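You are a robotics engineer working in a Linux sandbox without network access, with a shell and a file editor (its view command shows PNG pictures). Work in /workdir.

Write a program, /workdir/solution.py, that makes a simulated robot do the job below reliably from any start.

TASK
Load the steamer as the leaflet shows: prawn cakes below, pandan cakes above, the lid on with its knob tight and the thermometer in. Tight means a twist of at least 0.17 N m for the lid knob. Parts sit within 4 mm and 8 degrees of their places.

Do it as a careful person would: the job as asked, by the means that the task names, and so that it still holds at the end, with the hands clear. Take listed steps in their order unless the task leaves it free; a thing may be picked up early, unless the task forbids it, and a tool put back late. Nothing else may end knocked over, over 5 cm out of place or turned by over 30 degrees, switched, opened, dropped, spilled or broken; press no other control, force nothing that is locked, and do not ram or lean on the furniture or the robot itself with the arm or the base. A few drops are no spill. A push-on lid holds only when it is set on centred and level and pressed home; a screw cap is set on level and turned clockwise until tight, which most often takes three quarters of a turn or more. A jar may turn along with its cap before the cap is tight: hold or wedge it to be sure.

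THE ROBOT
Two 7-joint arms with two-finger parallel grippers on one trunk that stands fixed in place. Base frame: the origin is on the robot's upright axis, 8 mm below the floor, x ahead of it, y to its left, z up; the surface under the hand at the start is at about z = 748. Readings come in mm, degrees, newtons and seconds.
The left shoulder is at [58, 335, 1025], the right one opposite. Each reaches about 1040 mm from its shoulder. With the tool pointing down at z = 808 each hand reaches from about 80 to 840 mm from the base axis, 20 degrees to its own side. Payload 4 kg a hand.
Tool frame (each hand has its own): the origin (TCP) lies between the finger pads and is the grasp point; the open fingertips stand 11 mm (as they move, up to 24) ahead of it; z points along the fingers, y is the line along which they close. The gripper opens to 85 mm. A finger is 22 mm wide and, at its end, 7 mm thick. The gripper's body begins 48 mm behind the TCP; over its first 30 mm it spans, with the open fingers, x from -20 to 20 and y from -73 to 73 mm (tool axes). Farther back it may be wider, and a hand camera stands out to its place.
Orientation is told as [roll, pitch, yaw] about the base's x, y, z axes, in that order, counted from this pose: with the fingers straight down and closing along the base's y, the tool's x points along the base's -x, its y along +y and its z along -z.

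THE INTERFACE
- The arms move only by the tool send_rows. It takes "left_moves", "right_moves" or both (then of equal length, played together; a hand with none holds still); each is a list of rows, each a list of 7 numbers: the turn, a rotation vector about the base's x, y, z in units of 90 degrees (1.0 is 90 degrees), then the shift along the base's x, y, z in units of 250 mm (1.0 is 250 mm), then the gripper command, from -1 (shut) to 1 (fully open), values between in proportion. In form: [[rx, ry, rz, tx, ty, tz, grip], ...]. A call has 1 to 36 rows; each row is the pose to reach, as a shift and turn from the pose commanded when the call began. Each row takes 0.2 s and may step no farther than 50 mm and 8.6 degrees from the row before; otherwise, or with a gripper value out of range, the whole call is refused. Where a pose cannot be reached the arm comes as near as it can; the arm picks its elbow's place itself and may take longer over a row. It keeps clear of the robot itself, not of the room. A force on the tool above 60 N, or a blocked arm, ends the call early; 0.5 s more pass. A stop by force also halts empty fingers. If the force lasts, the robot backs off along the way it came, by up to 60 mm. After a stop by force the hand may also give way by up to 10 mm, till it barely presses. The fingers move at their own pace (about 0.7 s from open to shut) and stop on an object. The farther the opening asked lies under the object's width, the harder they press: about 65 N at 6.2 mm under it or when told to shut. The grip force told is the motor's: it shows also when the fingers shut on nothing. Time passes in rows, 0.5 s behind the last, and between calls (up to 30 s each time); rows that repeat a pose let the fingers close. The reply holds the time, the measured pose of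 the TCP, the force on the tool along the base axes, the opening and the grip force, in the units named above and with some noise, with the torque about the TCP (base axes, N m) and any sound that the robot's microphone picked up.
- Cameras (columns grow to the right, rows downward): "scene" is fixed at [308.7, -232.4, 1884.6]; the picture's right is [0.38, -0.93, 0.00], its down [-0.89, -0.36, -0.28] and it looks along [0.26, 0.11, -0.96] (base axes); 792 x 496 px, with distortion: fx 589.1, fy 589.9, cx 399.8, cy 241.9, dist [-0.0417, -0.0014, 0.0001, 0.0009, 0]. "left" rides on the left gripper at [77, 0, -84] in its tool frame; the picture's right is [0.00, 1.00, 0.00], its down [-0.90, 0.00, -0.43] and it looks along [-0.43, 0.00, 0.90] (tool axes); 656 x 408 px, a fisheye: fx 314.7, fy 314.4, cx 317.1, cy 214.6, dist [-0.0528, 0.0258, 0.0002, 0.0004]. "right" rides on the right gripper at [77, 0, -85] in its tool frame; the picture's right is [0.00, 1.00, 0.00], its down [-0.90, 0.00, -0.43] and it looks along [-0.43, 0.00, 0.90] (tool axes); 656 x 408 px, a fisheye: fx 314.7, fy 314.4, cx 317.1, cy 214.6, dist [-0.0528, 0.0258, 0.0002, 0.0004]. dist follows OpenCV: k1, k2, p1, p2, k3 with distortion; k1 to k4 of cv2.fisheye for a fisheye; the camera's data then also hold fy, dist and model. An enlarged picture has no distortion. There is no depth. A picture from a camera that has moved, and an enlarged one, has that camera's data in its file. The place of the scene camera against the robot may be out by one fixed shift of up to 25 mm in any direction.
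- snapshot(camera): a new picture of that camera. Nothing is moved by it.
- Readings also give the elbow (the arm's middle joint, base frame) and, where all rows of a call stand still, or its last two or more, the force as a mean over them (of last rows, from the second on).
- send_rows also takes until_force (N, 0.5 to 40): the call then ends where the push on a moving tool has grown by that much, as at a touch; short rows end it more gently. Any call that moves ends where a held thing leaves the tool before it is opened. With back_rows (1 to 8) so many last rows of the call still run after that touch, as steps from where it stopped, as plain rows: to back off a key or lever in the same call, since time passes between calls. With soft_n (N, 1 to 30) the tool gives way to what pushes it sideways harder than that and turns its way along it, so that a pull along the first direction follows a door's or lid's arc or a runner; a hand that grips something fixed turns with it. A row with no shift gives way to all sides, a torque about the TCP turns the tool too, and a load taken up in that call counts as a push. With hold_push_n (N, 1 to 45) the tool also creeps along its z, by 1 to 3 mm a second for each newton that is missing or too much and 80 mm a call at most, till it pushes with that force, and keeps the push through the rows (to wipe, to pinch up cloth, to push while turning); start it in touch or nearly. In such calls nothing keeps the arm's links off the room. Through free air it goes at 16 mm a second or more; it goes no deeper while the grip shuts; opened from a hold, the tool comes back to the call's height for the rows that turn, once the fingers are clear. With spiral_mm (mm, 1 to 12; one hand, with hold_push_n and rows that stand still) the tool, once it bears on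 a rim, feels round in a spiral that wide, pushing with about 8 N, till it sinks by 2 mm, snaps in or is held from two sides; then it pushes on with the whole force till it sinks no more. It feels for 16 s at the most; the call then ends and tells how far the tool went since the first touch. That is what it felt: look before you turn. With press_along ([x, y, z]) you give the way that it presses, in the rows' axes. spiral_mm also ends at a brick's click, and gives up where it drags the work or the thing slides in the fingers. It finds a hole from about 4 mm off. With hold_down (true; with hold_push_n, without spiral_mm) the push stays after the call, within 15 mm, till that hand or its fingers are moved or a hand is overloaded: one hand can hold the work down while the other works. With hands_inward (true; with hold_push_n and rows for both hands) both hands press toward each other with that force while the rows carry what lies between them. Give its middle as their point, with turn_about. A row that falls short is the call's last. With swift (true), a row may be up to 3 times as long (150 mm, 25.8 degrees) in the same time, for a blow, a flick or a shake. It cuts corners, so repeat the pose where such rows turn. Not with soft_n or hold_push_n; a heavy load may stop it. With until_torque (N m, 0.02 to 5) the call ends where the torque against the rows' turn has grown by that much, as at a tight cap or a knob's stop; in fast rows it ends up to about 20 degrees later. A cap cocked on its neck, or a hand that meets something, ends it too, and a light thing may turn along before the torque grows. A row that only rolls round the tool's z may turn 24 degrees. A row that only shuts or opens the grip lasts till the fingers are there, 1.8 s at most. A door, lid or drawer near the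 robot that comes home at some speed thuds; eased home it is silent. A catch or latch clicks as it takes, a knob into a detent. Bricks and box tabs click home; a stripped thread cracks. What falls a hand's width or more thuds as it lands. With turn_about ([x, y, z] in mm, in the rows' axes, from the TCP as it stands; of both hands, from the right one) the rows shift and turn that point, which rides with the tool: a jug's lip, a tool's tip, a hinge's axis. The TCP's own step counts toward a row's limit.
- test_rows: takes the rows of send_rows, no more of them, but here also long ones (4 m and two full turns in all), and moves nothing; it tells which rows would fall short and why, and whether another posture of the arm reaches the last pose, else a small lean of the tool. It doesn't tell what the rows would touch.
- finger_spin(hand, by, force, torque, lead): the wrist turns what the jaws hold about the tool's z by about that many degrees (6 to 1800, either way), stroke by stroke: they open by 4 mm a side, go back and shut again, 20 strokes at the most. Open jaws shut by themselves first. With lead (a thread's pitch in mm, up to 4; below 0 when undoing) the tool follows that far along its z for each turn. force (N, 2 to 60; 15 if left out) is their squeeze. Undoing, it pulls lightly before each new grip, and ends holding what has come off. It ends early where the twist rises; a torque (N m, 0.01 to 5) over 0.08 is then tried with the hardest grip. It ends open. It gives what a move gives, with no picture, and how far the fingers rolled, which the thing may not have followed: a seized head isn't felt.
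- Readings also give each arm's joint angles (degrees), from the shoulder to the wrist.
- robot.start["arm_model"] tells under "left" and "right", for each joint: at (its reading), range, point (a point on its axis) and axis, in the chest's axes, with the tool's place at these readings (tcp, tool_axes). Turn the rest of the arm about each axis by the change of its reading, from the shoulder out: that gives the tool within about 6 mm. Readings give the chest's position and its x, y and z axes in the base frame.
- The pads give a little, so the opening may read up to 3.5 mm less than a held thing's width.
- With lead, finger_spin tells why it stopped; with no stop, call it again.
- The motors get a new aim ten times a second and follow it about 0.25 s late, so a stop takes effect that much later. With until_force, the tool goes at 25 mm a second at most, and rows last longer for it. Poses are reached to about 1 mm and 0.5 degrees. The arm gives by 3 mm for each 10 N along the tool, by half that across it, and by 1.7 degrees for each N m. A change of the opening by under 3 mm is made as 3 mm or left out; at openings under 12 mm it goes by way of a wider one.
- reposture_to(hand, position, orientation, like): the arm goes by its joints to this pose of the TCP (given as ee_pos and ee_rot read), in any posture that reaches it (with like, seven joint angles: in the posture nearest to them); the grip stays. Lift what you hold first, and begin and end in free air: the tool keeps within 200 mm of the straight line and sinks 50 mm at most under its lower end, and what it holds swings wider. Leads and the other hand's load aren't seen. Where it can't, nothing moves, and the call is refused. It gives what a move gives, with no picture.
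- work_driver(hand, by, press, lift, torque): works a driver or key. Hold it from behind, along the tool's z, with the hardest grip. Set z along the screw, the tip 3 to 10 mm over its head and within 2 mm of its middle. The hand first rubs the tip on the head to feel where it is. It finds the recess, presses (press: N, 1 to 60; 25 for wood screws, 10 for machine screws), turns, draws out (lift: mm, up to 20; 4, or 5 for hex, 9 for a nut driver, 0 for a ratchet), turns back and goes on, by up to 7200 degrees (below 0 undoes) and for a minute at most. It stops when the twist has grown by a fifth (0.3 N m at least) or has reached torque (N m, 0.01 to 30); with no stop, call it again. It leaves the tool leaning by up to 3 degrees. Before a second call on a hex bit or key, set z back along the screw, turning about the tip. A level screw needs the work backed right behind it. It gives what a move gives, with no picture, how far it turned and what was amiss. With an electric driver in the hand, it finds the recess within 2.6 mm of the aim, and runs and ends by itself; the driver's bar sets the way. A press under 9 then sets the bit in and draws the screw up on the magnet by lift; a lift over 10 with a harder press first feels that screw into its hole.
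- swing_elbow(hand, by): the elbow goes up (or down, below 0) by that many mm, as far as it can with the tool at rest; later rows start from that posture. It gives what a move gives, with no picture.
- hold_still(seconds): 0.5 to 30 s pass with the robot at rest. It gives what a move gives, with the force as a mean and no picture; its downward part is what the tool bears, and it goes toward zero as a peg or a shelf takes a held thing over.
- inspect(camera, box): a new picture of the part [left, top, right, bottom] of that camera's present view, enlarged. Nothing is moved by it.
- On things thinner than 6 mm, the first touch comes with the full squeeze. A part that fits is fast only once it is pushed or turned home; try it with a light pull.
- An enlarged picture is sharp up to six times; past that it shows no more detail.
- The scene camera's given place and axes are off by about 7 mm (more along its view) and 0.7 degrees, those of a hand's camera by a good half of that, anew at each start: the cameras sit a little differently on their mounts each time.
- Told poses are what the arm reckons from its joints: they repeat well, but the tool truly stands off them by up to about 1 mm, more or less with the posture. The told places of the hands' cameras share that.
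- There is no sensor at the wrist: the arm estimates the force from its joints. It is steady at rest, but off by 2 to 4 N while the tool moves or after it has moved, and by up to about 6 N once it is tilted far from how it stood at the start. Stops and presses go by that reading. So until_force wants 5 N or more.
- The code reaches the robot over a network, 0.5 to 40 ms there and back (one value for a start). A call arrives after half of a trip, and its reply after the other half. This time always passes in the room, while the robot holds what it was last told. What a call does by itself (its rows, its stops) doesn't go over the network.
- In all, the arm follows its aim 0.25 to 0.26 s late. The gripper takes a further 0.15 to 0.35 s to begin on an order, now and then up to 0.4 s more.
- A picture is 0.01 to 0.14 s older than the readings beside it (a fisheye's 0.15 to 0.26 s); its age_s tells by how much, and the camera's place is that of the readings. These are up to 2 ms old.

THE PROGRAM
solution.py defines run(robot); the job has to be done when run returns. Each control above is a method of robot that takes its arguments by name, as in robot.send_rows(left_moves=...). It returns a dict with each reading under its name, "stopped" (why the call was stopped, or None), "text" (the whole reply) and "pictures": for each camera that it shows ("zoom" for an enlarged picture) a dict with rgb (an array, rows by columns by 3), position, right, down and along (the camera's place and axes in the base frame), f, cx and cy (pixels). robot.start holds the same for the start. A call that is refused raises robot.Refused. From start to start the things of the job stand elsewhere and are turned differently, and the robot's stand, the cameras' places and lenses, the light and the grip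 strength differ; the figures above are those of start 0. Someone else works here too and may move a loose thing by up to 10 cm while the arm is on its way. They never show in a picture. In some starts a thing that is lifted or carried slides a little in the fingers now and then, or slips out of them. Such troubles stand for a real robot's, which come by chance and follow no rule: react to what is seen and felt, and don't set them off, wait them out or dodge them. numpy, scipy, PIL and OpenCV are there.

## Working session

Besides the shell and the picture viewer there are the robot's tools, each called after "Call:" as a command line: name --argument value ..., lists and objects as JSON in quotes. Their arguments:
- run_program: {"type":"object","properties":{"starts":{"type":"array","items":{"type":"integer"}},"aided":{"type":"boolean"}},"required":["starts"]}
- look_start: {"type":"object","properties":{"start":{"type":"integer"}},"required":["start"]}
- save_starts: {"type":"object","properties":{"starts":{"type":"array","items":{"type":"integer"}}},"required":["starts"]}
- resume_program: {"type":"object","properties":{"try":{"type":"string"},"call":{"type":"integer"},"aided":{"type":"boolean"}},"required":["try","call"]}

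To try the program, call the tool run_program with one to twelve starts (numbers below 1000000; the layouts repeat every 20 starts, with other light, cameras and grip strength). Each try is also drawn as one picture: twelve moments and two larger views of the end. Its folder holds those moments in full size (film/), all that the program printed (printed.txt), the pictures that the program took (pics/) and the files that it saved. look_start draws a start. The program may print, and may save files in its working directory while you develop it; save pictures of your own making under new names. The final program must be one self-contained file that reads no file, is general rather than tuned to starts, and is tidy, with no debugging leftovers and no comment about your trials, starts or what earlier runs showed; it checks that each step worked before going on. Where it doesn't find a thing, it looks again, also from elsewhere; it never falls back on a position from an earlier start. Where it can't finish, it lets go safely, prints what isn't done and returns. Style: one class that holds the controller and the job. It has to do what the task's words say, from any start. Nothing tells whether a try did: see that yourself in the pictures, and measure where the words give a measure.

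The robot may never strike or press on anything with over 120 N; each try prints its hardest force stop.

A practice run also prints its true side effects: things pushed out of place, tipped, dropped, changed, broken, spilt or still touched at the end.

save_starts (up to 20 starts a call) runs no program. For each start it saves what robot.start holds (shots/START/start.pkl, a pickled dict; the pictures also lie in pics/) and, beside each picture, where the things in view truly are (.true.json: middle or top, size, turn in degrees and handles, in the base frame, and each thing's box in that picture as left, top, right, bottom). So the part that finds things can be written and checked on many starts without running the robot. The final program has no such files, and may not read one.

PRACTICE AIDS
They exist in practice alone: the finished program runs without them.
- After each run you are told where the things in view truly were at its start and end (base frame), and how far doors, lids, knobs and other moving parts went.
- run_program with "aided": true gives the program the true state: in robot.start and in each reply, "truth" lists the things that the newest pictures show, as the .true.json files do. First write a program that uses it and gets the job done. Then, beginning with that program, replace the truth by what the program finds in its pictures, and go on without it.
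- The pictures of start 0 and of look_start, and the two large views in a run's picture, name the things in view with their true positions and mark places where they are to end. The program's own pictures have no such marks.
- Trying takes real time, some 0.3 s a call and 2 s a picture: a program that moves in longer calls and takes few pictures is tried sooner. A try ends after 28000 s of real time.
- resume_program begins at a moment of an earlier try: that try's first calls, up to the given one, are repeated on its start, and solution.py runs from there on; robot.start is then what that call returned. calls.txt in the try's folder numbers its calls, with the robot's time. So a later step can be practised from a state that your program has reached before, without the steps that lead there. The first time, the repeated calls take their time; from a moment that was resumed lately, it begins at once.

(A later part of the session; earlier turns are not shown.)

```bash
cd /workdir/dev; wc -l p1.py p2.py p3.py; cat p3.py
```

```text
  391 p1.py
  301 p2.py
  900 p3.py
 1592 total


class SteamerLoader:
    """Controls the two arms and loads the steamer. A setback raises RuntimeError, and the step is tried again."""

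    def __init__(self, robot):
        self.robot, self.readings = robot, robot.start
        self.aim = {hand: self.reckon(hand) for hand in SIDE}
        self.opening = {hand: 85 for hand in SIDE}
        self.mount = {hand: np.zeros(6) for hand in SIDE}
        self.tier_views = {}
        self.table = 740.0                        # rough until the cameras have measured it
        self.parts = {}                           # by name; a held part keeps the place it was taken from
        self.held = {}                            # by hand: the part's name, place and axes in the tool's frame
        self.numbers = count(1)
        self.handled = None                       # the cake that was last reached for
        self.recounted, self.dropped = set(), set()
        self.failed_grips = []
        self.clutter = np.zeros((0, 3))
        self.free_spots = [np.array([550.0, 350, 0])]  # no furniture stands to the right of these
        self.top = "pot"                          # the steamer's uppermost part
        self.yaw = -90.0                          # where the lid's grommet is to point
        self.screwed = 0                          # how far the knob has been turned
        self.attempt = 0                          # how often the present step has been tried before
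        self.vacated = {hand: [] for hand in SIDE}  # where large parts have left room on the table

    # ------------------------------------------------------------ moving

    def read(self, hand, name):
        return np.array(self.readings[f"{hand}_{name}"], float)

    def pose(self, hand):
        axes = Rotation.from_euler("xyz", self.read(hand, "ee_rot"), degrees=True).as_matrix() @ tool(180)
        return self.read(hand, "ee_pos"), axes

    def reckon(self, hand):
        """The hand's coordinates, with the heading wound as far as its wrist is."""
        at, axes = self.pose(hand)
        return coordinates(at, axes, bearing(at - SHOULDER[hand]) - SIDE[hand] * self.read(hand, "joint angles")[6])

    def play(self, hand, stops, shift=45, twist=8.4, **limits):
        """Goes through the stops. Returns whether one of the limits ended the move early."""
        way = [row for a, b in zip([self.aim[hand], *stops], stops) for row in waypoints(a, b, shift, twist)]
        while way:
            start, start_axes = pose_at(self.aim[hand])
            rows = ([*turn_of(axes @ start_axes.T) / 90, *(at - start) / 250, self.opening[hand] / 42.5 - 1]
                    for at, axes in map(pose_at, way[:36]))
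            rows = np.array(list(takewhile(lambda row: norm(row[:3]) < 1.9, rows)))
            self.readings = self.robot.send_rows(**{f"{hand}_moves": rows.tolist()}, **limits)
            self.aim[hand], way = way[len(rows) - 1], way[len(rows):]
            stopped = self.readings["stopped"] or ""
            if stopped or "out of reach" in self.readings["text"]:
                self.aim[hand] = coordinates(*self.pose(hand), self.aim[hand][6])
                way = way and waypoints(self.aim[hand], way[0], shift, twist) + way[1:]
            if hand in self.held and ("left the tool" in stopped or not self.grips(hand)):
                self.dropped.add(self.held[hand][0])
                raise RuntimeError(f"the {self.part_with(hand)} slipped out of the {hand} hand")
            if stopped and not limits:
                raise RuntimeError(stopped)
            if stopped:
                return True
        return False

    def move(self, hand, at=None, axes=None, by=0, pause=0, **options):
        """Moves straight to a pose or by a shift, and stays there for some rows."""
        now, now_axes = pose_at(self.aim[hand])
        goal = coordinates((now if at is None else at) + by, now_axes if axes is None else axes, self.aim[hand][6])
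        return self.play(hand, [goal] * (1 + pause), **options)

    def set_opening(self, hand, opening):
        self.opening[hand] = opening
        self.move(hand)

    def grips(self, hand):
        return self.read(hand, "opening") > self.opening[hand] + 0.8

    def route(self, hand, goal):
        """Stops on the way to the goal that rise no higher than it takes to clear what stands there."""
        way = np.array([self.aim[hand], *waypoints(self.aim[hand], goal, 30, 8)])
        body, cylinders = hand_points(self.opening[hand]), self.obstacles()
        if hand in self.held:
            name, offset, turned = self.held[hand]
            shape = self.parts[name].shape
            load = offset + np.vstack([ring(shape.radius, 0, 20)[:, :3], Z * shape.height]) @ turned.T
            body = np.vstack([body, np.pad(load, [(0, 0), (0, 1)])])
            if not shape.rests:
                way[:, 3:6] = turn(np.outer(way[:, 6] - goal[6], Z)) @ goal[3:6]
        for stop in way:
            stop[:3] -= overreach(hand, *pose_at(stop))
            points = stop[:3] + body[:, :3] @ pose_at(stop)[1].T
            aside = Y * min(0, (self.room_on_left(points) - body[:, 3]).min())
            near = cdist((points + aside)[:, :2], cylinders[:, :2]) < cylinders[:, 3] + body[:, 3:] + 14
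            tops = np.where(near, cylinders[:, 2], 0).max(1, initial=self.table + 44)
            stop[:3] += aside + Z * max(0, (tops + body[:, 3] + 14 - points[:, 2]).max())
        heights = maximum_filter1d(way[:, 2], 3)
        way[:, 2] = np.minimum(np.maximum.accumulate(heights), np.maximum.accumulate(heights[::-1])[::-1])
        way[:, :3] -= [overreach(hand, *pose_at(stop)) for stop in way]
        return [*way, goal]

    def travel(self, hand, at, axes, opening=None, within=10):
        """Goes to a pose in free air."""
        self.opening[hand] = opening or self.opening[hand]
        goal = coordinates(at - overreach(hand, at, axes), axes, bearing(at - SHOULDER[hand]))
        self.play(hand, self.route(hand, goal) + [goal])
        reached = coordinates(*self.pose(hand), goal[6])
        if norm(reached - goal) > 1.6:
            self.aim[hand] = reached
            self.play(hand, [goal, goal])
        if norm(coordinates(*self.pose(hand), goal[6]) - goal) > within:
            raise RuntimeError(f"the {hand} arm does not get to its pose")

    def middle(self):
        return self.parts["pot"].at[1] if "pot" in self.parts else 0

    def park(self, hand):
        """Takes the hand out of the other one's way."""
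        at = np.array([520, self.middle() + SIDE[hand] * 410, self.table + 240])
        at[1] += min(0, self.room_on_left(at[None])[0] - 95)
        if norm(self.aim[hand][:3] - at) > 30:
            self.unwind(hand)
            self.travel(hand, at, tool(0))

    def unwind(self, hand):
        """Brings a wound-up arm back to its usual posture. A wrist that has flipped over is straightened for that."""
        joints = self.read(hand, "joint angles")
        if joints[[1, 5]].min() < 0 or abs(joints[[2, 4]]).max() > 55:
            lean, at = 45 * (joints[5] < 0), self.aim[hand][:3]
            high = np.array([520 + 3 * lean, SIDE[hand] * np.clip(SIDE[hand] * at[1], 220, 300), 1110])
            with suppress(self.robot.Refused):
                self.play(hand, self.route(hand, coordinates(high, tool(0, lean), 0)))
                self.readings = self.robot.reposture_to(hand=hand, position=high.tolist(),
                                                        orientation=[0, int(lean), 180], like=HOME_JOINTS)
            self.aim[hand] = self.reckon(hand)

    def make_ready(self, hand):
        self.park(OTHER[hand])
        self.unwind(hand)

    # ------------------------------------------------------------ choosing poses

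    def obstacles(self, least=0):
        """Cylinders (x, y, top, radius) around the known parts of at least that radius."""
        rows = [(0, 0, 0, 0)]
        for name, part in self.parts.items():
            if part.shape.radius >= least and all(name != load[0] for load in self.held.values()):
                bulk = np.array(part.shape.bulk)
                rows.append(np.column_stack([part.at + bulk[:, :3] @ part.axes.T, bulk[:, 3]]))
        return np.vstack(rows)

    def room_on_left(self, points):
        """Furniture may stand right beside the table, so the hands go no farther left than the job's things."""
        spots = np.array(self.free_spots)
        return (spots[:, 1] - 0.15 * abs(points[:, :1] - spots[:, 0])).max(1) - points[:, 1]

    def easiest(self, hand, poses, opening=85, penalties=0):
        """The pose that suits the arm best and leaves the hand most room, and its cost."""
        body, cylinders, costs = hand_points(opening), self.obstacles(), []
        cylinders = cylinders[norm(cylinders[:, :2] - poses[0][0][:2]) < 400]
        clutter = self.clutter[norm(self.clutter - poses[0][0]) < 170]
        clutter = np.pad(flat(clutter) + Z * (self.table + 44), [(0, 0), (0, 1)])
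        finger = body[:, 3] == 0
        for at, axes in poses:
            points = at + body[:, :3] @ axes.T
            depth = cylinders[:, 3] - norm(cylinders[:, :2] - (at + 14 * axes[:, 2])[:2])
            entered = (depth > 12) & (cylinders[:, 3] == TIER.radius)
            gaps = gaps_to(points, cylinders)
            gaps[np.ix_(finger, depth > 0)] = 99
            gaps[:, entered] = gaps_to(points, cylinders[entered] - [0, 0, 0, 4], -1)
            gaps = np.minimum(gaps.min(1, initial=99), self.room_on_left(points))
            gaps = np.minimum(gaps, points[:, 2] - self.table + 99 * finger) - body[:, 3]
            unknown = gaps_to(points, clutter).min(1, initial=99) - body[:, 3]
            cramp = sum(excess(10, gaps[group].min(), 1) + excess(10, unknown[group].min(), 1.4)
                        for group in (finger, ~finger))
            failures = sum(alike((at, axes), pose) for pose in self.failed_grips)
            costs.append(strain(hand, at, axes) + cramp + excess(1, gaps.min(), 0.2) + 300 * failures)
        costs = np.add(costs, penalties)
        return poses[costs.argmin()], costs.min()

    # ------------------------------------------------------------ looking

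    def picture(self, hand, at=None, radius=0):
        """The hand camera's whole view, or the enlarged surroundings of a point."""
        tcp, axes = self.pose(hand)
        if at is None:
            pic = self.robot.snapshot(camera=hand)["pictures"][hand]
        else:
            view = camera_at(self.robot.start["pictures"][hand], tcp + axes @ EYE, axes @ EYE_AXES)
            view = remounted(view, self.mount[hand])
            middle, half = project(view, at), view["f"] * radius / norm(at - view["position"])
            corners = np.clip(np.add([middle.real, middle.imag], [[-half], [half]]), 0, view["rgb"].shape[1::-1])
            pic = self.robot.inspect(camera=hand, box=corners.astype(int).ravel().tolist())["pictures"]["zoom"]
        opening = self.read(hand, "opening") + 5 * (hand in self.held)
        return remounted({**pic, "hand": (tcp, axes, opening)}, self.mount[hand])

    def look_down(self, hand, at, distance, headings=range(-90, 91, 30), leans=range(-5, 46, 10), up=Z):
        """Aims the camera at a point, from straight above or from the given side if the arm can."""
        ahead = bearing(at - SHOULDER[hand])
        options = [tool(ahead + heading, lean) for heading, lean in product(headings, leans)]
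        poses = [(at - axes @ (EYE + distance * EYE_AXES[:, 2]), axes) for axes in options]
        slants = [(angle(axes @ EYE_AXES[:, 2], -up) / 6) ** 2 for axes in options]
        self.make_ready(hand)
        pose, _ = self.easiest(hand, poses, penalties=slants)
        self.travel(hand, *pose, 85, within=80)

    def sweep(self, hand, rounds, first=()):
        """Pictures of the hand's side of the table; each round looks from other places."""
        changes = np.take([(0, 0, 0), (70, 50, -45), (-60, -40, 30)], rounds, axis=0, mode="wrap")
        views = [(change + view) * [1, SIDE[hand], SIDE[hand]] + Y * self.middle()
                 for change in changes for view in VANTAGES[hand]]
        for x, y, heading in [(*spot[:2], 0) for spot in first] + views:
            self.look_down(hand, np.array([x, y, self.table]), 390, [heading, heading - 45 * SIDE[hand]])
            yield self.picture(hand)

    def hidden(self, pic, points, margin, least):
        """Whether the lines of sight to these points pass near a known part of at least that radius."""
        cylinders, eye = self.obstacles(least), pic["position"]
        slopes = (points - eye) / (points[:, 2:] - eye[2])
        return np.any([gaps_to(eye + slopes * (self.table + z - eye[2]), cylinders).min(1) < margin
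                       for z in (0, 20, 40, 70, 100, 140, 180, 220, 260) if self.table + z < eye[2]], axis=0)

    def remember(self, name, part):
        self.parts[name] = part
        self.free_spots.append(part.at + Y * (part.shape.radius + 36))
        return part

    def note_cakes(self, pic):
        middles = circles(pic, 23.3, self.table + 26, 0.5)
        for middle in middles[~self.hidden(pic, middles, 3, 50)][:20]:
            cup = fit(pic, CUP, [(middle - Z * 26, UPRIGHT)], 3, SLIDE)
            plain = angle(Z, pic["position"] - middle) < 47 and in_sight(pic, middle + ring(20, 0, 12)[:, :3]).all()
            if plain and cup.score > 0.55 and flavour_of(pic, cup):
                known = [name for name, part in self.parts.items() if part.shape is CUP and norm(part.at - cup.at) < 40]
                self.remember(known[0] if known else f"{flavour_of(pic, cup)} cake {next(self.numbers)}", cup)

    def note_clutter(self, pic):
        def plain(points):
            return (unit(pic["position"] - points) @ Z > 0.84) & in_sight(pic, points)

        points = clutter_in(pic, self.table)[0]
        points = points[plain(points)]
        self.clutter = np.vstack([self.clutter[~plain(self.clutter)], points[~self.hidden(pic, points, 9, 0)]])

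    def nearest_level(self, at):
        return flat(at) + Z * min(self.table + LEVELS, key=lambda z: abs(z - at[2]))

    def look_closely(self, hand, shape, at, up=Z):
        """Measures a part from above, if it is there."""
        return self.look_at_large(hand, shape, at, up) if shape.radius > 50 else self.look_at_small(hand, shape, at)

    def look_at_small(self, hand, shape, at):
        """A second, slanting view tells the part from things of another height."""
        at = self.nearest_level(at) if self.on_steamer(at) else flat(at) + Z * self.table
        middle = at + Z * shape.height / 2
        self.look_down(hand, middle, 230)
        part = locate(self.picture(hand, middle, 60), shape, at, 25, FREE)
        if part.score < 0.45:
            return None
        self.look_down(hand, part.at, 230, leans=ASLANT)
        again = fit(self.picture(hand, part.at, 60), shape, [(part.at, part.axes)], 8, SLIDE_TURN)
        return part if again.score > 0.45 and norm(again.at - part.at) < 3 else None
< truncated lines 266-625 >
...else []), (OTHER[near], [])):
            pics = self.sweep(hand, [self.attempt + 1], first)
            while self.lacks(flavour) and (pic := next(pics, None)):
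                cup = self.spot(hand, pic, FALLEN_CUP)
                if cup and tilt_of(cup) > 25:
                    self.add_cake(flavour, cup)
                    self.note_clutter(self.picture(hand))
                else:
                    self.note_cakes(pic)

    def check_tier(self, hand, flavour):
        """Notes anew which cakes sit in the top tier's holes, and which lie in it otherwise."""
        tier = self.examine_top(hand, TIER)
        middle, holes = tier.at + Z * 30, HOLES @ tier.axes.T
        above = self.picture(hand, middle, 110)
        self.look_down(hand, middle, 240, leans=ASLANT)
        aslant = self.picture(hand, middle, 110)
        self.parts = {name: part for name, part in self.parts.items() if not (flavour in name and self.brought(name))}
        taken = [place for place in tier.at + holes + Z * CUP_SEAT if seated(aslant, place)]
        for place in taken:
            self.add_cake(f"loaded {flavour}", Found(CUP, place, UPRIGHT, 1))
        strays = strays_in(tier, above, aslant)
        while self.lacks(flavour) and (cup := next(strays, None)):
            if all(norm(cup.at - place - Z * 20) > 19 for place in taken):
                taken.append(cup.at - Z * 20)
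                self.add_cake(flavour, cup)

    def brought(self, name):
        return name in self.parts and self.on_steamer(self.parts[name].at)

    def knob_on(self, seat):
        self.look_down("right", seat, 200, leans=ASLANT)
        seen = fit(self.picture("right", seat + Z * 15, 45), KNOB, [(seat, UPRIGHT)], 8, SLIDE)
        return seen.score > 0.4 and norm(seen.at - seat) < 5

    def set_knob(self):
        lid = self.examine_top("right", LID) if self.attempt > self.brought("knob") else self.parts["lid"]
        seat = lid.at + Z * KNOB_SEAT
        if self.brought("knob") and self.knob_on(seat):
            return True
        knob = self.examine("right", "knob", *((KNOB, FALLEN_KNOB) if self.attempt else (KNOB,)))
        self.note_clutter(self.picture("right"))
        if knob.shape is FALLEN_KNOB:
            return self.set_upright("knob")
        self.carry("right", "knob", seat, 0)

    def tighten(self):
        """The left hand screws the knob down, while the right one holds the lid by its grommet."""
        lid = self.examine_top("right", KNOBBED_LID)
        seat, ahead = lid.at + Z * KNOB_SEAT, bearing(lid.at - SHOULDER["left"])
        short = norm(overreach("left", *grip_pose(KNOB, seat, 0)))
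        lean, half = (short / 3.2, 50) if short > 11 else (0, 100)
        self.park("right")
        self.travel("left", *grip_pose(KNOB, seat + Z * 20, ahead - half, lean), KNOB.grip.loose)
        seat += np.mean([self.knob_offset(seat, heading, lean) for heading in (ahead - half, ahead + half)], 0)
        seat += self.hold_lid(lid)
        if self.round_knob(seat, ahead + half, lean, until_force=10):
            raise RuntimeError("the fingers met something at the knob")
        for _ in range(1300 // half):
            self.set_opening("left", KNOB.grip.firm)
            if not self.grips("left"):
                raise RuntimeError("the fingers did not close on the knob")
            if tight := self.stroke(seat - Z * 0.5, ahead - half, lean):
                break
            self.set_opening("left", 44)
            self.round_knob(seat, ahead + half, lean)
        self.set_opening("right", 36)
        self.round_knob(seat, self.aim["left"][6] + wrap(self.yaw - yaw_of(lid)) + 2, lean)
        self.move("left", by=Z * -2)
        self.set_opening("left", 44)
        for hand in SIDE:
            self.move(hand, by=Z * 20, shift=10)
        self.screwed *= tight                     # a knob that never gets tight has not taken the thread
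        return tight

    def hold_lid(self, lid):
        """Pinches the grommet and eases the lid up and off the tier's wall. Returns how far that has moved the knob."""
        at, axes = fork_pose(lid.at, yaw_of(lid))
        self.travel("right", at + Z * 22, axes, 24)
        if self.move("right", at, shift=4, until_force=8) and self.aim["right"][2] > at[2] + 3:
            raise RuntimeError("the fingers met something at the grommet")
        for opening in (19, 14.5):                # a hard pinch would shake the cakes while the lid rests on their tier
            self.set_opening("right", opening)
        self.move("right", at + Z * 3.5, axes)
        self.set_opening("right", 0)
        if not self.grips("right"):
            raise RuntimeError("the fingers did not close on the grommet")
        shift = flat(self.parts["upper tier"].at - lid.at)
        shift = unit(shift) * min(norm(shift), 2) * (norm(shift) < 5)
        self.move("right", by=shift)
        return shift + Z * 2

    def sunk(self):
        return Z * THREAD_PITCH * min(self.screwed / 360, THREAD_TURNS)

    def round_knob(self, seat, heading, lean, **limits):
        """Takes the left hand round the knob's axis to that heading."""
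        start = self.aim["left"][6]
        headings = np.linspace(start, heading, 2 + int(abs(heading - start) / 23))
        stops = [coordinates(*grip_pose(KNOB, seat - self.sunk(), a, lean), a) for a in headings]
        stopped = self.play("left", stops, twist=8.4 if lean else 23.5, **limits)
        self.screwed += (start - self.aim["left"][6]) * (self.opening["left"] <= KNOB.grip.firm)
        return stopped

    def knob_offset(self, seat, heading, lean):
        self.round_knob(seat + Z * 20, heading, lean)
        knob = fit(self.picture("left", seat + Z * 20, 40), KNOB, [(seat - self.sunk(), UPRIGHT)], 6, SLIDE)
        if knob.score < 0.4:
            raise RuntimeError("the knob is not where it was")
        return flat(knob.at - seat)

    def stroke(self, seat, end, lean):
        """Turns the gripped knob: briskly while the thread runs free, then by feel. Returns whether it is tight."""
        brisk = min(360 * THREAD_TURNS - 40 - self.screwed, self.aim["left"][6] - end)
        if brisk > 1:
            self.round_knob(seat, self.aim["left"][6] - brisk, lean, until_torque=0.7)
        if self.aim["left"][6] < end + 1:
            return False
        self.set_opening("left", 0)
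        self.set_opening("right", 19)
        if self.turn_by_feel(seat, end, lean):
            return True
        self.set_opening("right", 0)
        return False

    def turn_by_feel(self, seat, end, lean):
        """The twist shows in how far the loose grommet pushes the right hand aside, about 1 mm for 0.12 N m.

        The left arm gives way as well, and is aimed against that so that the lid stays centred.
        Weak fingers may slip on the tight knob, so a lesser twist that lasts will also do.
        """
        bias, strained = 0, 0
        while (heading := self.aim["left"][6]) > end + 1:
            give = (self.pose("right")[0] - self.aim["right"][:3]) @ toward(self.yaw - 90)
            strained += give > 1.6
            if give > 2.6 or strained > 9:
                self.round_knob(seat, heading + give + 1.5, lean)
                return True
            bias = np.clip(bias + 0.7 * flat(grip_pose(KNOB, seat, heading, lean)[0] - self.pose("left")[0]), -4, 4)
            self.round_knob(seat + bias, heading - min(4, 3.9 - give), lean)
        return False

    def straighten_lid(self):
        """Eases the lid back by its knob if it has followed the tightening; lifted, it puts no twist on the thread.

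        It goes past the middle by its play, which brings the tier under it back as well.
        """
        lid = self.examine_top("right", KNOBBED_LID)
        by, shift = wrap(self.yaw - yaw_of(lid)), self.to_centre(lid, 5 + 3 * tilt_of(lid))
        if abs(by) < 4 and norm(shift) < 2.4 + self.attempt and tilt_of(lid) < 1.5:
            return True
        up, rise = lid.axes[:, 2], Z * 2 * max(0, tilt_of(lid) - 1)
        shift += unit(flat(up)) * rise.any()      # a lid that rides on the rim has to go toward its low side
        knob = Found(KNOB, lid.at + lid.axes @ (Z * KNOB_SEAT - self.sunk()), lid.axes, 1)
        place = self.nearest_level(lid.at) + shift + Z * KNOB_SEAT - self.sunk()
        poses = [grip_pose(KNOB, knob.at + 24 * up, a, lean, up=up) for a in range(-90, 91, 15) for lean in (0, 12)]
        pose, _ = self.easiest("right", poses, KNOB.grip.loose, [(shift @ axes[:, 0]) ** 2 for _, axes in poses])
        self.travel("right", *pose, KNOB.grip.loose)
        self.move("right", by=-24 * up, until_force=10)
        self.close_on("right", "knob", knob)
        self.move("right", by=Z * 3 + rise, shift=1.5)
        for beyond in (rise if rise.any() else self.to_centre(lid, 3.4) / 2, 0):
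            self.move("right", *self.holding("right", place + beyond + Z * 3, turn(Z * self.yaw)), shift=1, twist=2)
        self.move("right", by=Z * -1.8)
        self.release("right")
        self.parts["lid"] = lid._replace(at=self.nearest_level(lid.at) + shift, axes=turn(Z * self.yaw))

    def gauge_place(self):
        return self.parts["lid"].at + self.parts["lid"].axes @ GROMMET + Z * 6

    def insertion(self, offset, turned):
        """The tool pose that holds the thermometer just over the grommet, away from the knob, and its cost."""
        above, headings = self.gauge_place() + Z * (GAUGE.height + 8), range(0, 360, 12)
        return self.easiest("right", [(above - tool(a) @ turned.T @ offset, tool(a) @ turned.T) for a in headings],
                            GAUGE.grip.loose, [excess(abs(wrap(a - self.yaw - 180)), 40, 3) for a in headings])

    def resting(self, slant):
        """How to stand the thermometer on its edge at a free spot: the tool's axes, the dial's place, the cost."""
        plans = []
        for spot, heading, droop in product(self.vacated["right"], range(0, 360, 20), (0, 8)):
            gauge = Found(GAUGE, spot + Z * GAUGE.radius, turn(Z * heading) @ turn(Y * (90 - droop)), 1)
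            put, cost = self.grip_across("right", gauge, slant)
            regrip = self.grip_across("right", gauge, -75)[1] if put else 0
            plans.append((put and put[1], gauge.at, cost + droop + regrip))
        return min(plans, key=lambda plan: plan[2])

    def gauge_in(self):
        place = self.gauge_place()
        self.look_down("right", place, 170, leans=ASLANT)
        poses = [(place + Z * z, tool(0)) for z in range(0, 21, 2)]
        seen = fit(self.picture("right", place, 40), GAUGE, poses, 3, SHIFT, tries=11)
        return seen.score > 0.4 and norm(seen.at - place) < 5

    def free_gauge(self, gauge):
        """Takes the lying thermometer by its stem, away from whatever stands against its dial."""
        stem = gauge.axes[:, 2]
        tips = gauge.at + STEM_GRIP.height * (stem - stem[2] * unit(flat(stem))) - Z * 5
        poses = [(tips + Z * fingertip(0), tool(bearing(stem) + a)) for a in (0, 180)]
        self.parts["thermometer"] = gauge._replace(shape=GAUGE._replace(grip=STEM_GRIP))
        self.grasp("right", "thermometer", *self.easiest("right", poses, STEM_GRIP.wide)[0])
        self.put_back("right", self.vacated["right"])

    def insert_gauge(self):
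        """Takes the thermometer and puts it in; if it lies the wrong way for that, first stands it on its edge."""
        if self.brought("thermometer") and self.gauge_in():
            return True
        if self.attempt:
            self.examine_top("right", KNOBBED_LID)
        gauge, plans = self.examine("right", "thermometer", GAUGE), []
        self.note_clutter(self.picture("right"))
        if sum(norm(at - gauge.at) < 45 for at, _ in self.failed_grips) % 2 and 75 < tilt_of(gauge) < 125:
            return self.free_gauge(gauge)
        for slant in range(-145, 146, 10):
            pick, cost = self.grip_across("right", gauge, slant)
            if pick and -90 < slant < -60:
                _, more = self.insertion(14 * Z, turn(Y * slant))
                plans.append((cost + more + ((slant + 75) / 8) ** 2, pick, slant, None))
            elif pick:
                *rest, more = self.resting(slant)
                plans.append((cost + more + 40, pick, slant, rest))
        _, pick, slant, rest = min(plans, key=lambda plan: plan[0])
        self.parts["thermometer"] = gauge._replace(axes=pick[1] @ turn(Y * slant))
        self.grasp("right", "thermometer", *pick)
        if rest:
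            return self.set_down("right", rest[1], rest[0] @ self.held["right"][2])
        self.travel("right", *self.insertion(*self.held["right"][1:])[0])
        self.regard("right")
        self.seat("right", self.gauge_place(), levelled(self.in_hand("right").axes, -Z), 30)
        self.release("right")

    def stand_back(self):
        for hand in SIDE:
            self.park(hand)
        return True

    def let_go(self, hand):
        """Frees the hand: what it carries is put back, anything else is let go of where it is."""
        for _ in range(3):
            try:
                if hand in self.held:
                    return self.put_back(hand)
                self.set_opening(hand, min(self.read(hand, "opening") + 8, 85))
                return self.move(hand, by=Z * 30, shift=15)
            except Exception as setback:
                print(f"Setback: {setback}")

    def persist(self, step, tries):
        for self.attempt in range(tries):
            try:
                if step():
                    return True
            except Exception as setback:
                print(f"Setback: {setback}")
                for hand in sorted(SIDE, key=lambda h: h in self.held):
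                    self.let_go(hand)
        return False

    def job(self):
        return [("measuring the left camera", partial(self.view_tier, "left", "lower tier"), 4),
                ("measuring the right camera", partial(self.view_tier, "right", "upper tier"), 4),
                ("surveying the table", self.survey, 3),
                ("the lower tier", partial(self.stack, "left", "lower tier", TIER), 7),
                ("the prawn cakes", partial(self.fill, "prawn"), 18),
                ("the upper tier", partial(self.stack, "right", "upper tier", TIER), 7),
                ("the pandan cakes", partial(self.fill, "pandan"), 18),
                ("the lid", partial(self.stack, "right", "lid", LID), 7),
                ("the knob", self.set_knob, 8),
                ("tightening the knob", self.tighten, 3),
                ("straightening the lid", self.straighten_lid, 4),
                ("the thermometer", self.insert_gauge, 11)]

    def run(self):
        job = self.job()
        while job and self.persist(*job[0][1:]):
            job.pop(0)
        self.persist(self.stand_back, 3)
        print("Not done: " + ", ".join(label for label, _, _ in job) if job else "The steamer is loaded.")


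def run(robot):
    SteamerLoader(robot).run()
```

```bash
cd /workdir/dev; sed -n 264,450p p3.py
```

```text
        middle = at + up * shape.height / 2
        self.look_down(hand, middle, 260, up=up)
        pic = self.picture(hand, middle, 145)
        part = locate(pic, shape, at, 25, SLIDE_TURN if shape is POT else FREE)
        if shape is not POT:
            poses = [(at + z * up, turn(swing(Z, up)) @ axes) for z in range(-32, 33, 8) for axes in tilts(30, 6)]
            askew = locate_askew(pic, shape, poses)
            part = askew if askew.score > part.score + 0.05 else part
        least = np.interp(tilt_of(part), [45, 70], [0.65, 0.55]) if is_lid(shape) else 0.5
        if part.score < least or abs(part.at[2] - at[2]) > 30:
            return None
        level = refine([pic], shape, self.nearest_level(part.at), levelled(part.axes), SLIDE_TURN)
        nearly = abs(part.at[2] - level.at[2]) < 4 and tilt_of(part) < 1.5
        return level if nearly or level.score > part.score - 0.07 else part

    def look_around(self, hand, shape, first):
        """Finds a dropped tier or lid: on the steamer, near the first places, or leaning on the steamer's side."""
        top = self.parts[self.top]
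        spots = [*first, *top.at + 140 * toward(SIDE[hand] * np.array([90, 30, 150]))]
        floors = [flat(spot) + Z * self.table for spot in spots]
        for floor, steepest in [(top.at + Z * (top.shape.height - NESTING), 12), *product(floors, [76])]:
            self.look_down(hand, floor + Z * (steepest + 14), 360, up=Z + unit(flat(floor - top.at)))
            rough = locate_askew(self.picture(hand), shape, leaning(floor, shape.radius, steepest))
            part = self.look_at_large(hand, shape, rough.at, rough.axes[:, 2])
            if part and norm(part.at - top.at) > 20:
                return part

    def likely_places(self, hand, pic, shape):
        """Where within reach the hand's present view seems to show such a part, the likeliest place first."""
        def best(guesses, least):
            return [flat(f.at) + Z * self.table for f in sorted(guesses, key=lambda f: -f.score)[:4] if f.score > least]

        places = candidates(pic, shape, self.table)
        mine = SIDE[hand] * places[:, 1] > -30 if shape is TIER else abs(places[:, 1] - self.middle()) < 720
        within_reach = (abs(places[:, 0] - 600) < 380) & (self.room_on_left(places) > -20)
        places = places[mine & within_reach & ~self.hidden(pic, places, 3, 0)][:12]
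        places = best([locate(pic, shape, at, 22, SLIDE_TURN) for at in places], 0.3)
        if shape.radius > 50:
            return places
        return best([locate(self.picture(hand, at + Z * 15, 55), shape, at, 25, SLIDE_TURN) for at in places], 0.5)

    def spot(self, hand, pic, shape):
        """Such a part, if a closer look bears out that the picture shows one."""
        for at in self.likely_places(hand, pic, shape):
            if part := self.look_closely(hand, shape, at):
                return part

    def examine(self, hand, name, *shapes):
        """Measures a part of one of these shapes where it was last seen, or else searches the table for it."""
        last = self.parts.get(name)
        for shape in shapes:
            if part := last and self.look_closely(hand, shape, last.at, last.axes[:, 2]):
                return self.remember(name, part)
        first = [self.parts.pop(name).at] if last else []
        if name in self.dropped and shapes[0].radius > 50 and (part := self.look_around(hand, shapes[0], first)):
            return self.remember(name, part)
        for number, shape in product(range(3), shapes):
            for pic in self.sweep(hand, [number], [] if number else first):
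                if part := self.spot(hand, pic, shape):
                    return self.remember(name, part)
        raise RuntimeError(f"the {name} is nowhere to be seen")

    def examine_top(self, hand, shape):
        """Measures the steamer's uppermost part. If that has moved by more than its play, the rest went along."""
        if self.top == "pot":
            return self.examine(hand, "pot", POT)
        last = self.parts[self.top]
        if not (top := self.look_closely(hand, shape, last.at)):
            top = self.look_closely(hand, shape, locate(self.picture(hand), shape, last.at, 120, SLIDE_TURN).at)
        if not top:
            raise RuntimeError(f"the {self.top} is not to be seen on the steamer")
        if norm(shift := flat(top.at - last.at)) > (3 if shape is TIER else 10 + 3 * tilt_of(top)):
            self.parts.update({name: part._replace(at=part.at + shift)
                               for name, part in self.parts.items() if self.on_steamer(part.at)})
        return self.remember(self.top, top)

    def on_steamer(self, at):
        return "pot" in self.parts and norm(flat(at - self.parts["pot"].at)) < POT.radius

    def to_centre(self, part, most):
        """The shift, of that length at most, that brings a part over the pot's middle."""
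        shift = flat(self.parts["pot"].at - part.at)
        return unit(shift) * min(norm(shift), most)

    # ------------------------------------------------------------ handling

    def in_hand(self, hand):
        (at, axes), (name, offset, turned) = self.pose(hand), self.held[hand]
        return self.parts[name]._replace(at=at + axes @ offset, axes=axes @ turned)

    def hold(self, hand, name, part):
        at, axes = self.pose(hand)
        self.held[hand] = name, (part.at - at) @ axes, axes.T @ part.axes

    def part_with(self, hand):
        part, name = self.in_hand(hand), self.held.pop(hand)[0]
        self.parts[name] = part
        return name

    def holding(self, hand, at, axes):
        """The tool pose that brings the held part to this pose."""
        _, offset, turned = self.held[hand]
        return at - axes @ turned.T @ offset, axes @ turned.T

    def close_on(self, hand, name, part):
        self.parts[name] = part
        self.set_opening(hand, part.shape.grip.firm)
        if not self.grips(hand) or self.read(hand, "opening") > part.shape.grip.loose - 4:
            self.set_opening(hand, part.shape.grip.wide)
            raise RuntimeError(f"the fingers did not close on the {name}")
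        self.hold(hand, name, part)

    def opening_for(self, part):
        return part.shape.grip.loose if self.on_steamer(part.at) else part.shape.grip.wide

    def grasp(self, hand, name, at, axes):
        """Takes a part with the tool at this pose, after a last look from just above it."""
        part = self.parts[name]
        self.failed_grips.append((at, axes))
        self.make_ready(hand)
        self.travel(hand, at - 48 * axes[:, 2], axes, self.opening_for(part))
        pic = self.picture(hand, part.at, 50) if part.shape.radius < 20 else self.picture(hand)
        seen = fit(pic, part.shape, [(part.at, part.axes)], 8, SLIDE)
        if seen.score < 0.35:
            raise RuntimeError(f"the {name} is not where it was")
        if part.shape.rests:
            seen = part
        at, up = at + seen.at - part.at, upward(axes)
        if self.move(hand, at + 30 * up, until_force=8) or self.move(hand, at, until_force=8):
            self.move(hand, by=30 * up)
            raise RuntimeError(f"the fingers met something at the {name}")
        self.close_on(hand, name, seen)
        self.failed_grips.clear()
        self.move(hand, by=Z * 24, shift=8)

    def regard(self, hand):
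        """Measures how the part sits in the fingers, in which it may have slid."""
        part, (tcp, axes) = self.in_hand(hand), self.pose(hand)
        pic = self.picture(hand, tcp + 14 * axes[:, 2], 40) if part.shape.radius < 50 else self.picture(hand)
        seen = in_fingers(pic, part)
        if seen.score < 0.3:
            raise RuntimeError(f"the {self.held[hand][0]} does not sit in the fingers as it should")
        self.hold(hand, self.held[hand][0], seen)

    def seat(self, hand, at, axes, depth):
        """Lowers the held part by touch; where it does not sink into its place, tries again just beside."""
        tcp, turned = self.holding(hand, at, axes)
        for aside in [0 * Z, *1.5 * toward(np.arange(0, 360, 60))]:
            if self.move(hand, tcp + aside + Z * (depth + 4), turned, until_force=10):
                break
            self.move(hand, tcp + aside - Z * 2, shift=2.5, until_force=6)
            if self.pose(hand)[0][2] - tcp[2] < depth * 0.55:
                return
            self.move(hand, by=Z * 4)
        self.move(hand, by=Z * 20)
        raise RuntimeError(f"the {self.held[hand][0]} does not go into its place")

    def release(self, hand):
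        self.set_opening(hand, self.parts[self.part_with(hand)].shape.grip.loose)
        self.move(hand, by=Z * 36, shift=12, pause=1)

    def set_down(self, hand, at, axes):
        self.travel(hand, *self.holding(hand, at + Z * 30, axes))
        self.move(hand, by=Z * -22, until_force=8)
        self.move(hand, by=Z * -10, shift=2, until_force=5)
        self.release(hand)

    def put_back(self, hand, spots=()):
        """Sets the held part down the way it lay: at one of these spots, or else where it was taken from."""
        self.unwind(hand)
        name, offset, turned = self.held[hand]
        part = self.parts[name]
        poses = [self.holding(hand, part.at + flat(spot - part.at), turn(Z * a) @ part.axes)
                 for spot in spots or [part.at] for a in range(0, 360, 12)]
        (at, axes), _ = self.easiest(hand, poses, part.shape.grip.loose)
        self.set_down(hand, at + axes @ offset, axes @ turned)

    def carry(self, hand, name, place, by):
        """Takes a part and seats it level at the place, turned by that angle or one that comes to the same."""
        part, plans = self.parts[name], []
        shape = part.shape
        leans = (0, 12, -12) if shape.radius > 50 else (0, 12, 22, 32, -15)
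        for lean, side, first in product(leans, (1, -1)[:1 + bool(shape.grip.out)], range(0, shape.period, 12)):
            headings = np.arange(first, 360, shape.period)
            picks = [grip_pose(shape, part.at, a, lean, side, part.axes[:, 2]) for a in headings]
            puts = [grip_pose(shape, place + Z * 24, a + by, lean, side) for a in headings]
            (pick, cost), (put, more) = (self.easiest(hand, poses, shape.grip.wide) for poses in (picks, puts))
```

```bash
cd /workdir/dev; sed -n 450,628p p3.py
```

```text
            (pick, cost), (put, more) = (self.easiest(hand, poses, shape.grip.wide) for poses in (picks, puts))
            plans.append((cost + more + (lean / 8) ** 2, pick, put))
        _, pick, put = min(plans, key=lambda plan: plan[0])
        axes = put[1] @ pick[1].T @ part.axes
        self.grasp(hand, name, *pick)
        if shape.radius > 50 and part.at[2] < self.table + 4:
            self.vacated[hand].append(part.at)
        if tilt_of(part) > 10:
            self.move(hand, by=Z * 1.2 * tilt_of(part), shift=15)
        self.travel(hand, *self.holding(hand, place + Z * 26, axes))
        self.regard(hand)
        if shape is KNOB:
            place = self.steady_top(self.picture(hand)).at + Z * KNOB_SEAT
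        self.seat(hand, place, axes, NESTING)
        self.release(hand)

    def grip_across(self, hand, part, slant):
        """The easiest grip across the width of a lying part, its axis at that slant to the fingers, and its cost."""
        floor, offsets = self.table, [0 * Z]
        if self.on_steamer(part.at):
            floor, offsets = self.parts[self.top].at[2] + PLATE, [X * x + Z * z for x in (0, -7, 7) for z in (0, 3)]
        poses, penalties, body = [], [], hand_points(part.shape.grip.loose)
        for roll, offset in product(range(0, 360, 6), offsets):
            axes = part.axes @ turn(Z * roll) @ turn(Y * -slant)
            at, lean = part.at - axes @ (14 * Z + offset), angle(axes[:, 2], -Z)
            if lean < 51 and abs(axes[2, 1]) < 0.45:
                lowest = (at + body[body[:, 3] == 0, :3] @ axes.T)[:, 2].min()
                poses.append((at + upward(axes) * max(0, floor + 3 - lowest), axes))
                penalties.append((lean / 12) ** 2 + (axes[2, 1] / 0.07) ** 2 + 3 * abs(offset).sum())
        return self.easiest(hand, poses, self.opening_for(part), penalties) if poses else (None, np.inf)

    def set_upright(self, name):
        """Sets a fallen part on the table, as nearly upright as a hand can turn it."""
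        part, plans = self.parts[name], []
        heights, angles = np.transpose(part.shape.rests)
        for hand in SIDE:
            spots = self.vacated[hand] + [part.at] * (not self.on_steamer(part.at))
            if not spots or SIDE[hand] * (self.middle() - part.at[1]) > 150:
                continue
            picks = {slant: self.grip_across(hand, part, slant) for slant in range(-180, 180, 5)}
            for lean in range(-50, 66, 5):
                poses = [(flat(spot) + Z * (self.table + heights[0]) - 14 * axes[:, 2], axes)
                         for spot in spots for axes in (tool(a, lean) for a in range(0, 360, 15))]
                put, more = self.easiest(hand, poses, part.shape.grip.wide)
                for slant, (pick, cost) in picks.items():
                    plans.append((cost + more + (angle(put[1] @ turn(Y * slant) @ Z, Z) / 9) ** 2, hand, pick, put))
        _, hand, pick, (at, axes) = min(plans, key=lambda plan: plan[0])
        self.grasp(hand, name, *pick)
        turned = axes @ self.held[hand][2]
        height = np.interp(angle(turned[:, 2], Z), angles, heights)
        self.set_down(hand, flat(at + 14 * axes[:, 2]) + Z * (self.table + height), turned)

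    def steady_top(self, pic):
        """The steamer's uppermost part as this picture, taken from just above it, shows it."""
        top = self.parts[self.top]
        seen = fit(pic, top.shape, [(top.at, top.axes)], 10, SLIDE)
        if seen.score < 0.2:
            raise RuntimeError("the steamer is not where it was")
        return seen

    # ------------------------------------------------------------ the job: each step returns True once it is seen done

    def view_tier(self, hand, name):
        """Looks at a tier from several sides, which tells how the camera sits on the hand."""
        tier, views = self.examine(hand, name, TIER), []
        middle, poses = tier.at + Z * 12, [(tier.at + Z * z, tier.axes) for z in range(-10, 11, 2)]
        for heading, lean, distance in ((0, 25, 330), (75, 35, 230), (75, 5, 210), (-75, 0, 210)):
            self.look_down(hand, middle, distance, [SIDE[hand] * heading], [lean])
            pic = self.picture(hand, middle, 95)
            views.append((pic, fit(pic, TIER, poses, 20, FREE, tries=3)))
        self.tier_views[hand] = views
        return min(seen.score for _, seen in views) > 0.4 and mount_errors([views])[2] < 0.7

    def survey(self):
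        errors, self.table, _ = mount_errors(list(self.tier_views.values()))
        self.mount = dict(zip(self.tier_views, errors))
        self.parts = {name: part._replace(at=flat(part.at) + Z * self.table) for name, part in self.parts.items()}
        pot = self.examine("right", "pot", POT)
        pics = [pic for hand in ("right", "left") for pic in self.sweep(hand, [0])]
        self.parts.update({f"leaflet {k}": leaflet for k, leaflet in enumerate(leaflets_in(pics, pot.at))})
        for note, pic in product((self.note_cakes, self.note_clutter), pics):
            note(pic)
        return True

    def stack(self, hand, name, shape):
        """Sets a tier or the lid on the steamer, centred over the pot and turned like it."""
        if not (covered := self.brought(name)):
            base = self.examine_top(hand, TIER)
            turned = wrap(yaw_of(base) - self.yaw, base.shape.period)
            self.yaw += turned * (base.shape is POT or abs(turned) > 5)
        base, part = self.parts[self.top], self.examine(hand, name, shape)
        if covered and not self.brought(name):
            return False
        place = base.at + self.to_centre(base, 0.9 * (shape is TIER)) + Z * (base.shape.height - NESTING)
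        by = wrap(self.yaw - yaw_of(part), shape.period)
        if norm(part.at - place) > 2.8 or tilt_of(part) > 1.5 or abs(by) > (7 if shape is LID else 4):
            return self.carry(hand, name, place, by)
        self.top = name
        return True

    def lacks(self, flavour):
        return sum(flavour in name for name in self.parts) < len(HOLES)

    def add_cake(self, kind, cup):
        self.remember(f"{kind} cake {next(self.numbers)}", cup)

    def fill(self, flavour):
        """Sets one more cake in the top tier, or first stands up one that has fallen over."""
        self.find_cakes(flavour)
        tier = self.parts[self.top]
        loaded = [part.at for name, part in self.parts.items() if name.startswith("loaded")]
        holes = (HOLES + Z * CUP_SEAT) @ tier.axes.T
        holes = [hole for hole in holes if all(norm(tier.at + hole - at) > 20 for at in loaded)]
        if not holes:
            return flavour in self.recounted or self.recount(flavour)
        names = [name for name in self.parts if name.startswith(flavour)]
        if not names:
            raise RuntimeError(f"no more {flavour} cakes are to be seen")
        for self.handled in names:
            if self.parts[self.handled].shape is FALLEN_CUP:
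                return self.set_upright(self.handled)
        hand, self.handled, *plan = self.plan_cake(names, holes)
        self.load_cake(hand, self.handled, *plan)

    def recount(self, flavour):
        """Looks the full tier over, since setting one cake in may have upset another."""
        self.check_tier("right", flavour)
        self.recounted.add(flavour)

    def plan_cake(self, names, holes):
        """Shares the holes out so that every cake can be brought to its own, and picks the easiest one."""
        def picking(at, hand, lean):
            poses = [grip_pose(CUP, at, a, lean) for a in range(0, 360, 12)]
            return self.easiest(hand, poses, CUP.grip.wide, excess(SIDE[hand] * (middle - at)[1], 100, 10))

        def putting(hole, hand, lean):
            poses = [grip_pose(CUP, middle + hole + Z * 54, bearing(hole) + a, lean) for a in (0, 180)]
            return self.easiest(hand, poses, CUP.grip.loose, (lean / 8) ** 2)

        middle, styles, plans = self.parts[self.top].at, list(product(SIDE, (0, 12, 22, -15))), []
        picks = [[picking(self.parts[name].at, *style) for style in styles] for name in names]
        puts = [[putting(hole, *style) for style in styles] for hole in holes]
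        costs = np.array([[[a[1] + b[1] for a, b in zip(pick, put)] for put in puts] for pick in picks])
        for cake, hole in zip(*linear_sum_assignment(costs.min(2))):
            style = costs[cake, hole].argmin()
            hand, (pick, cost), (put, _) = styles[style][0], picks[cake][style], puts[hole][style]
            urgency = 20 * self.on_steamer(self.aim[hand][:3]) - cost
            plans.append((urgency, hand, names[cake], holes[hole], pick, put))
        return max(plans, key=lambda plan: plan[0])[1:]

    def load_cake(self, hand, name, hole, pick, put):
        self.grasp(hand, name, *pick)
        self.travel(hand, *put)
        self.regard(hand)
        place = self.steady_top(self.picture(hand)).at + hole
        self.seat(hand, place, levelled(self.in_hand(hand).axes), 10)
        self.release(hand)
        pic = self.picture(hand, place + Z * 20, 70)
        with suppress(RuntimeError):
            place = self.steady_top(pic).at + hole
        if not seated(pic, place):
            raise RuntimeError(f"the {name} does not sit in its hole")
        self.parts[f"loaded {name}"] = self.parts.pop(name)._replace(at=place)

    def find_cakes(self, flavour):
        """Looks for the cakes that are not known; one that was handled but not loaded may now lie anywhere."""
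        last = self.parts.pop(self.handled, None)
        near = "right" if (last.at[1] < self.middle() if last else self.attempt % 2) else "left"
        if last or self.attempt and self.lacks(flavour):
            self.check_tier(near, flavour)
        for hand, first in ((near, [last.at] if last else []), (OTHER[near], [])):
            pics = self.sweep(hand, [self.attempt + 1], first)
            while self.lacks(flavour) and (pic := next(pics, None)):
                cup = self.spot(hand, pic, FALLEN_CUP)
                if cup and tilt_of(cup) > 25:
                    self.add_cake(flavour, cup)
                    self.note_clutter(self.picture(hand))
                else:
                    self.note_cakes(pic)
```

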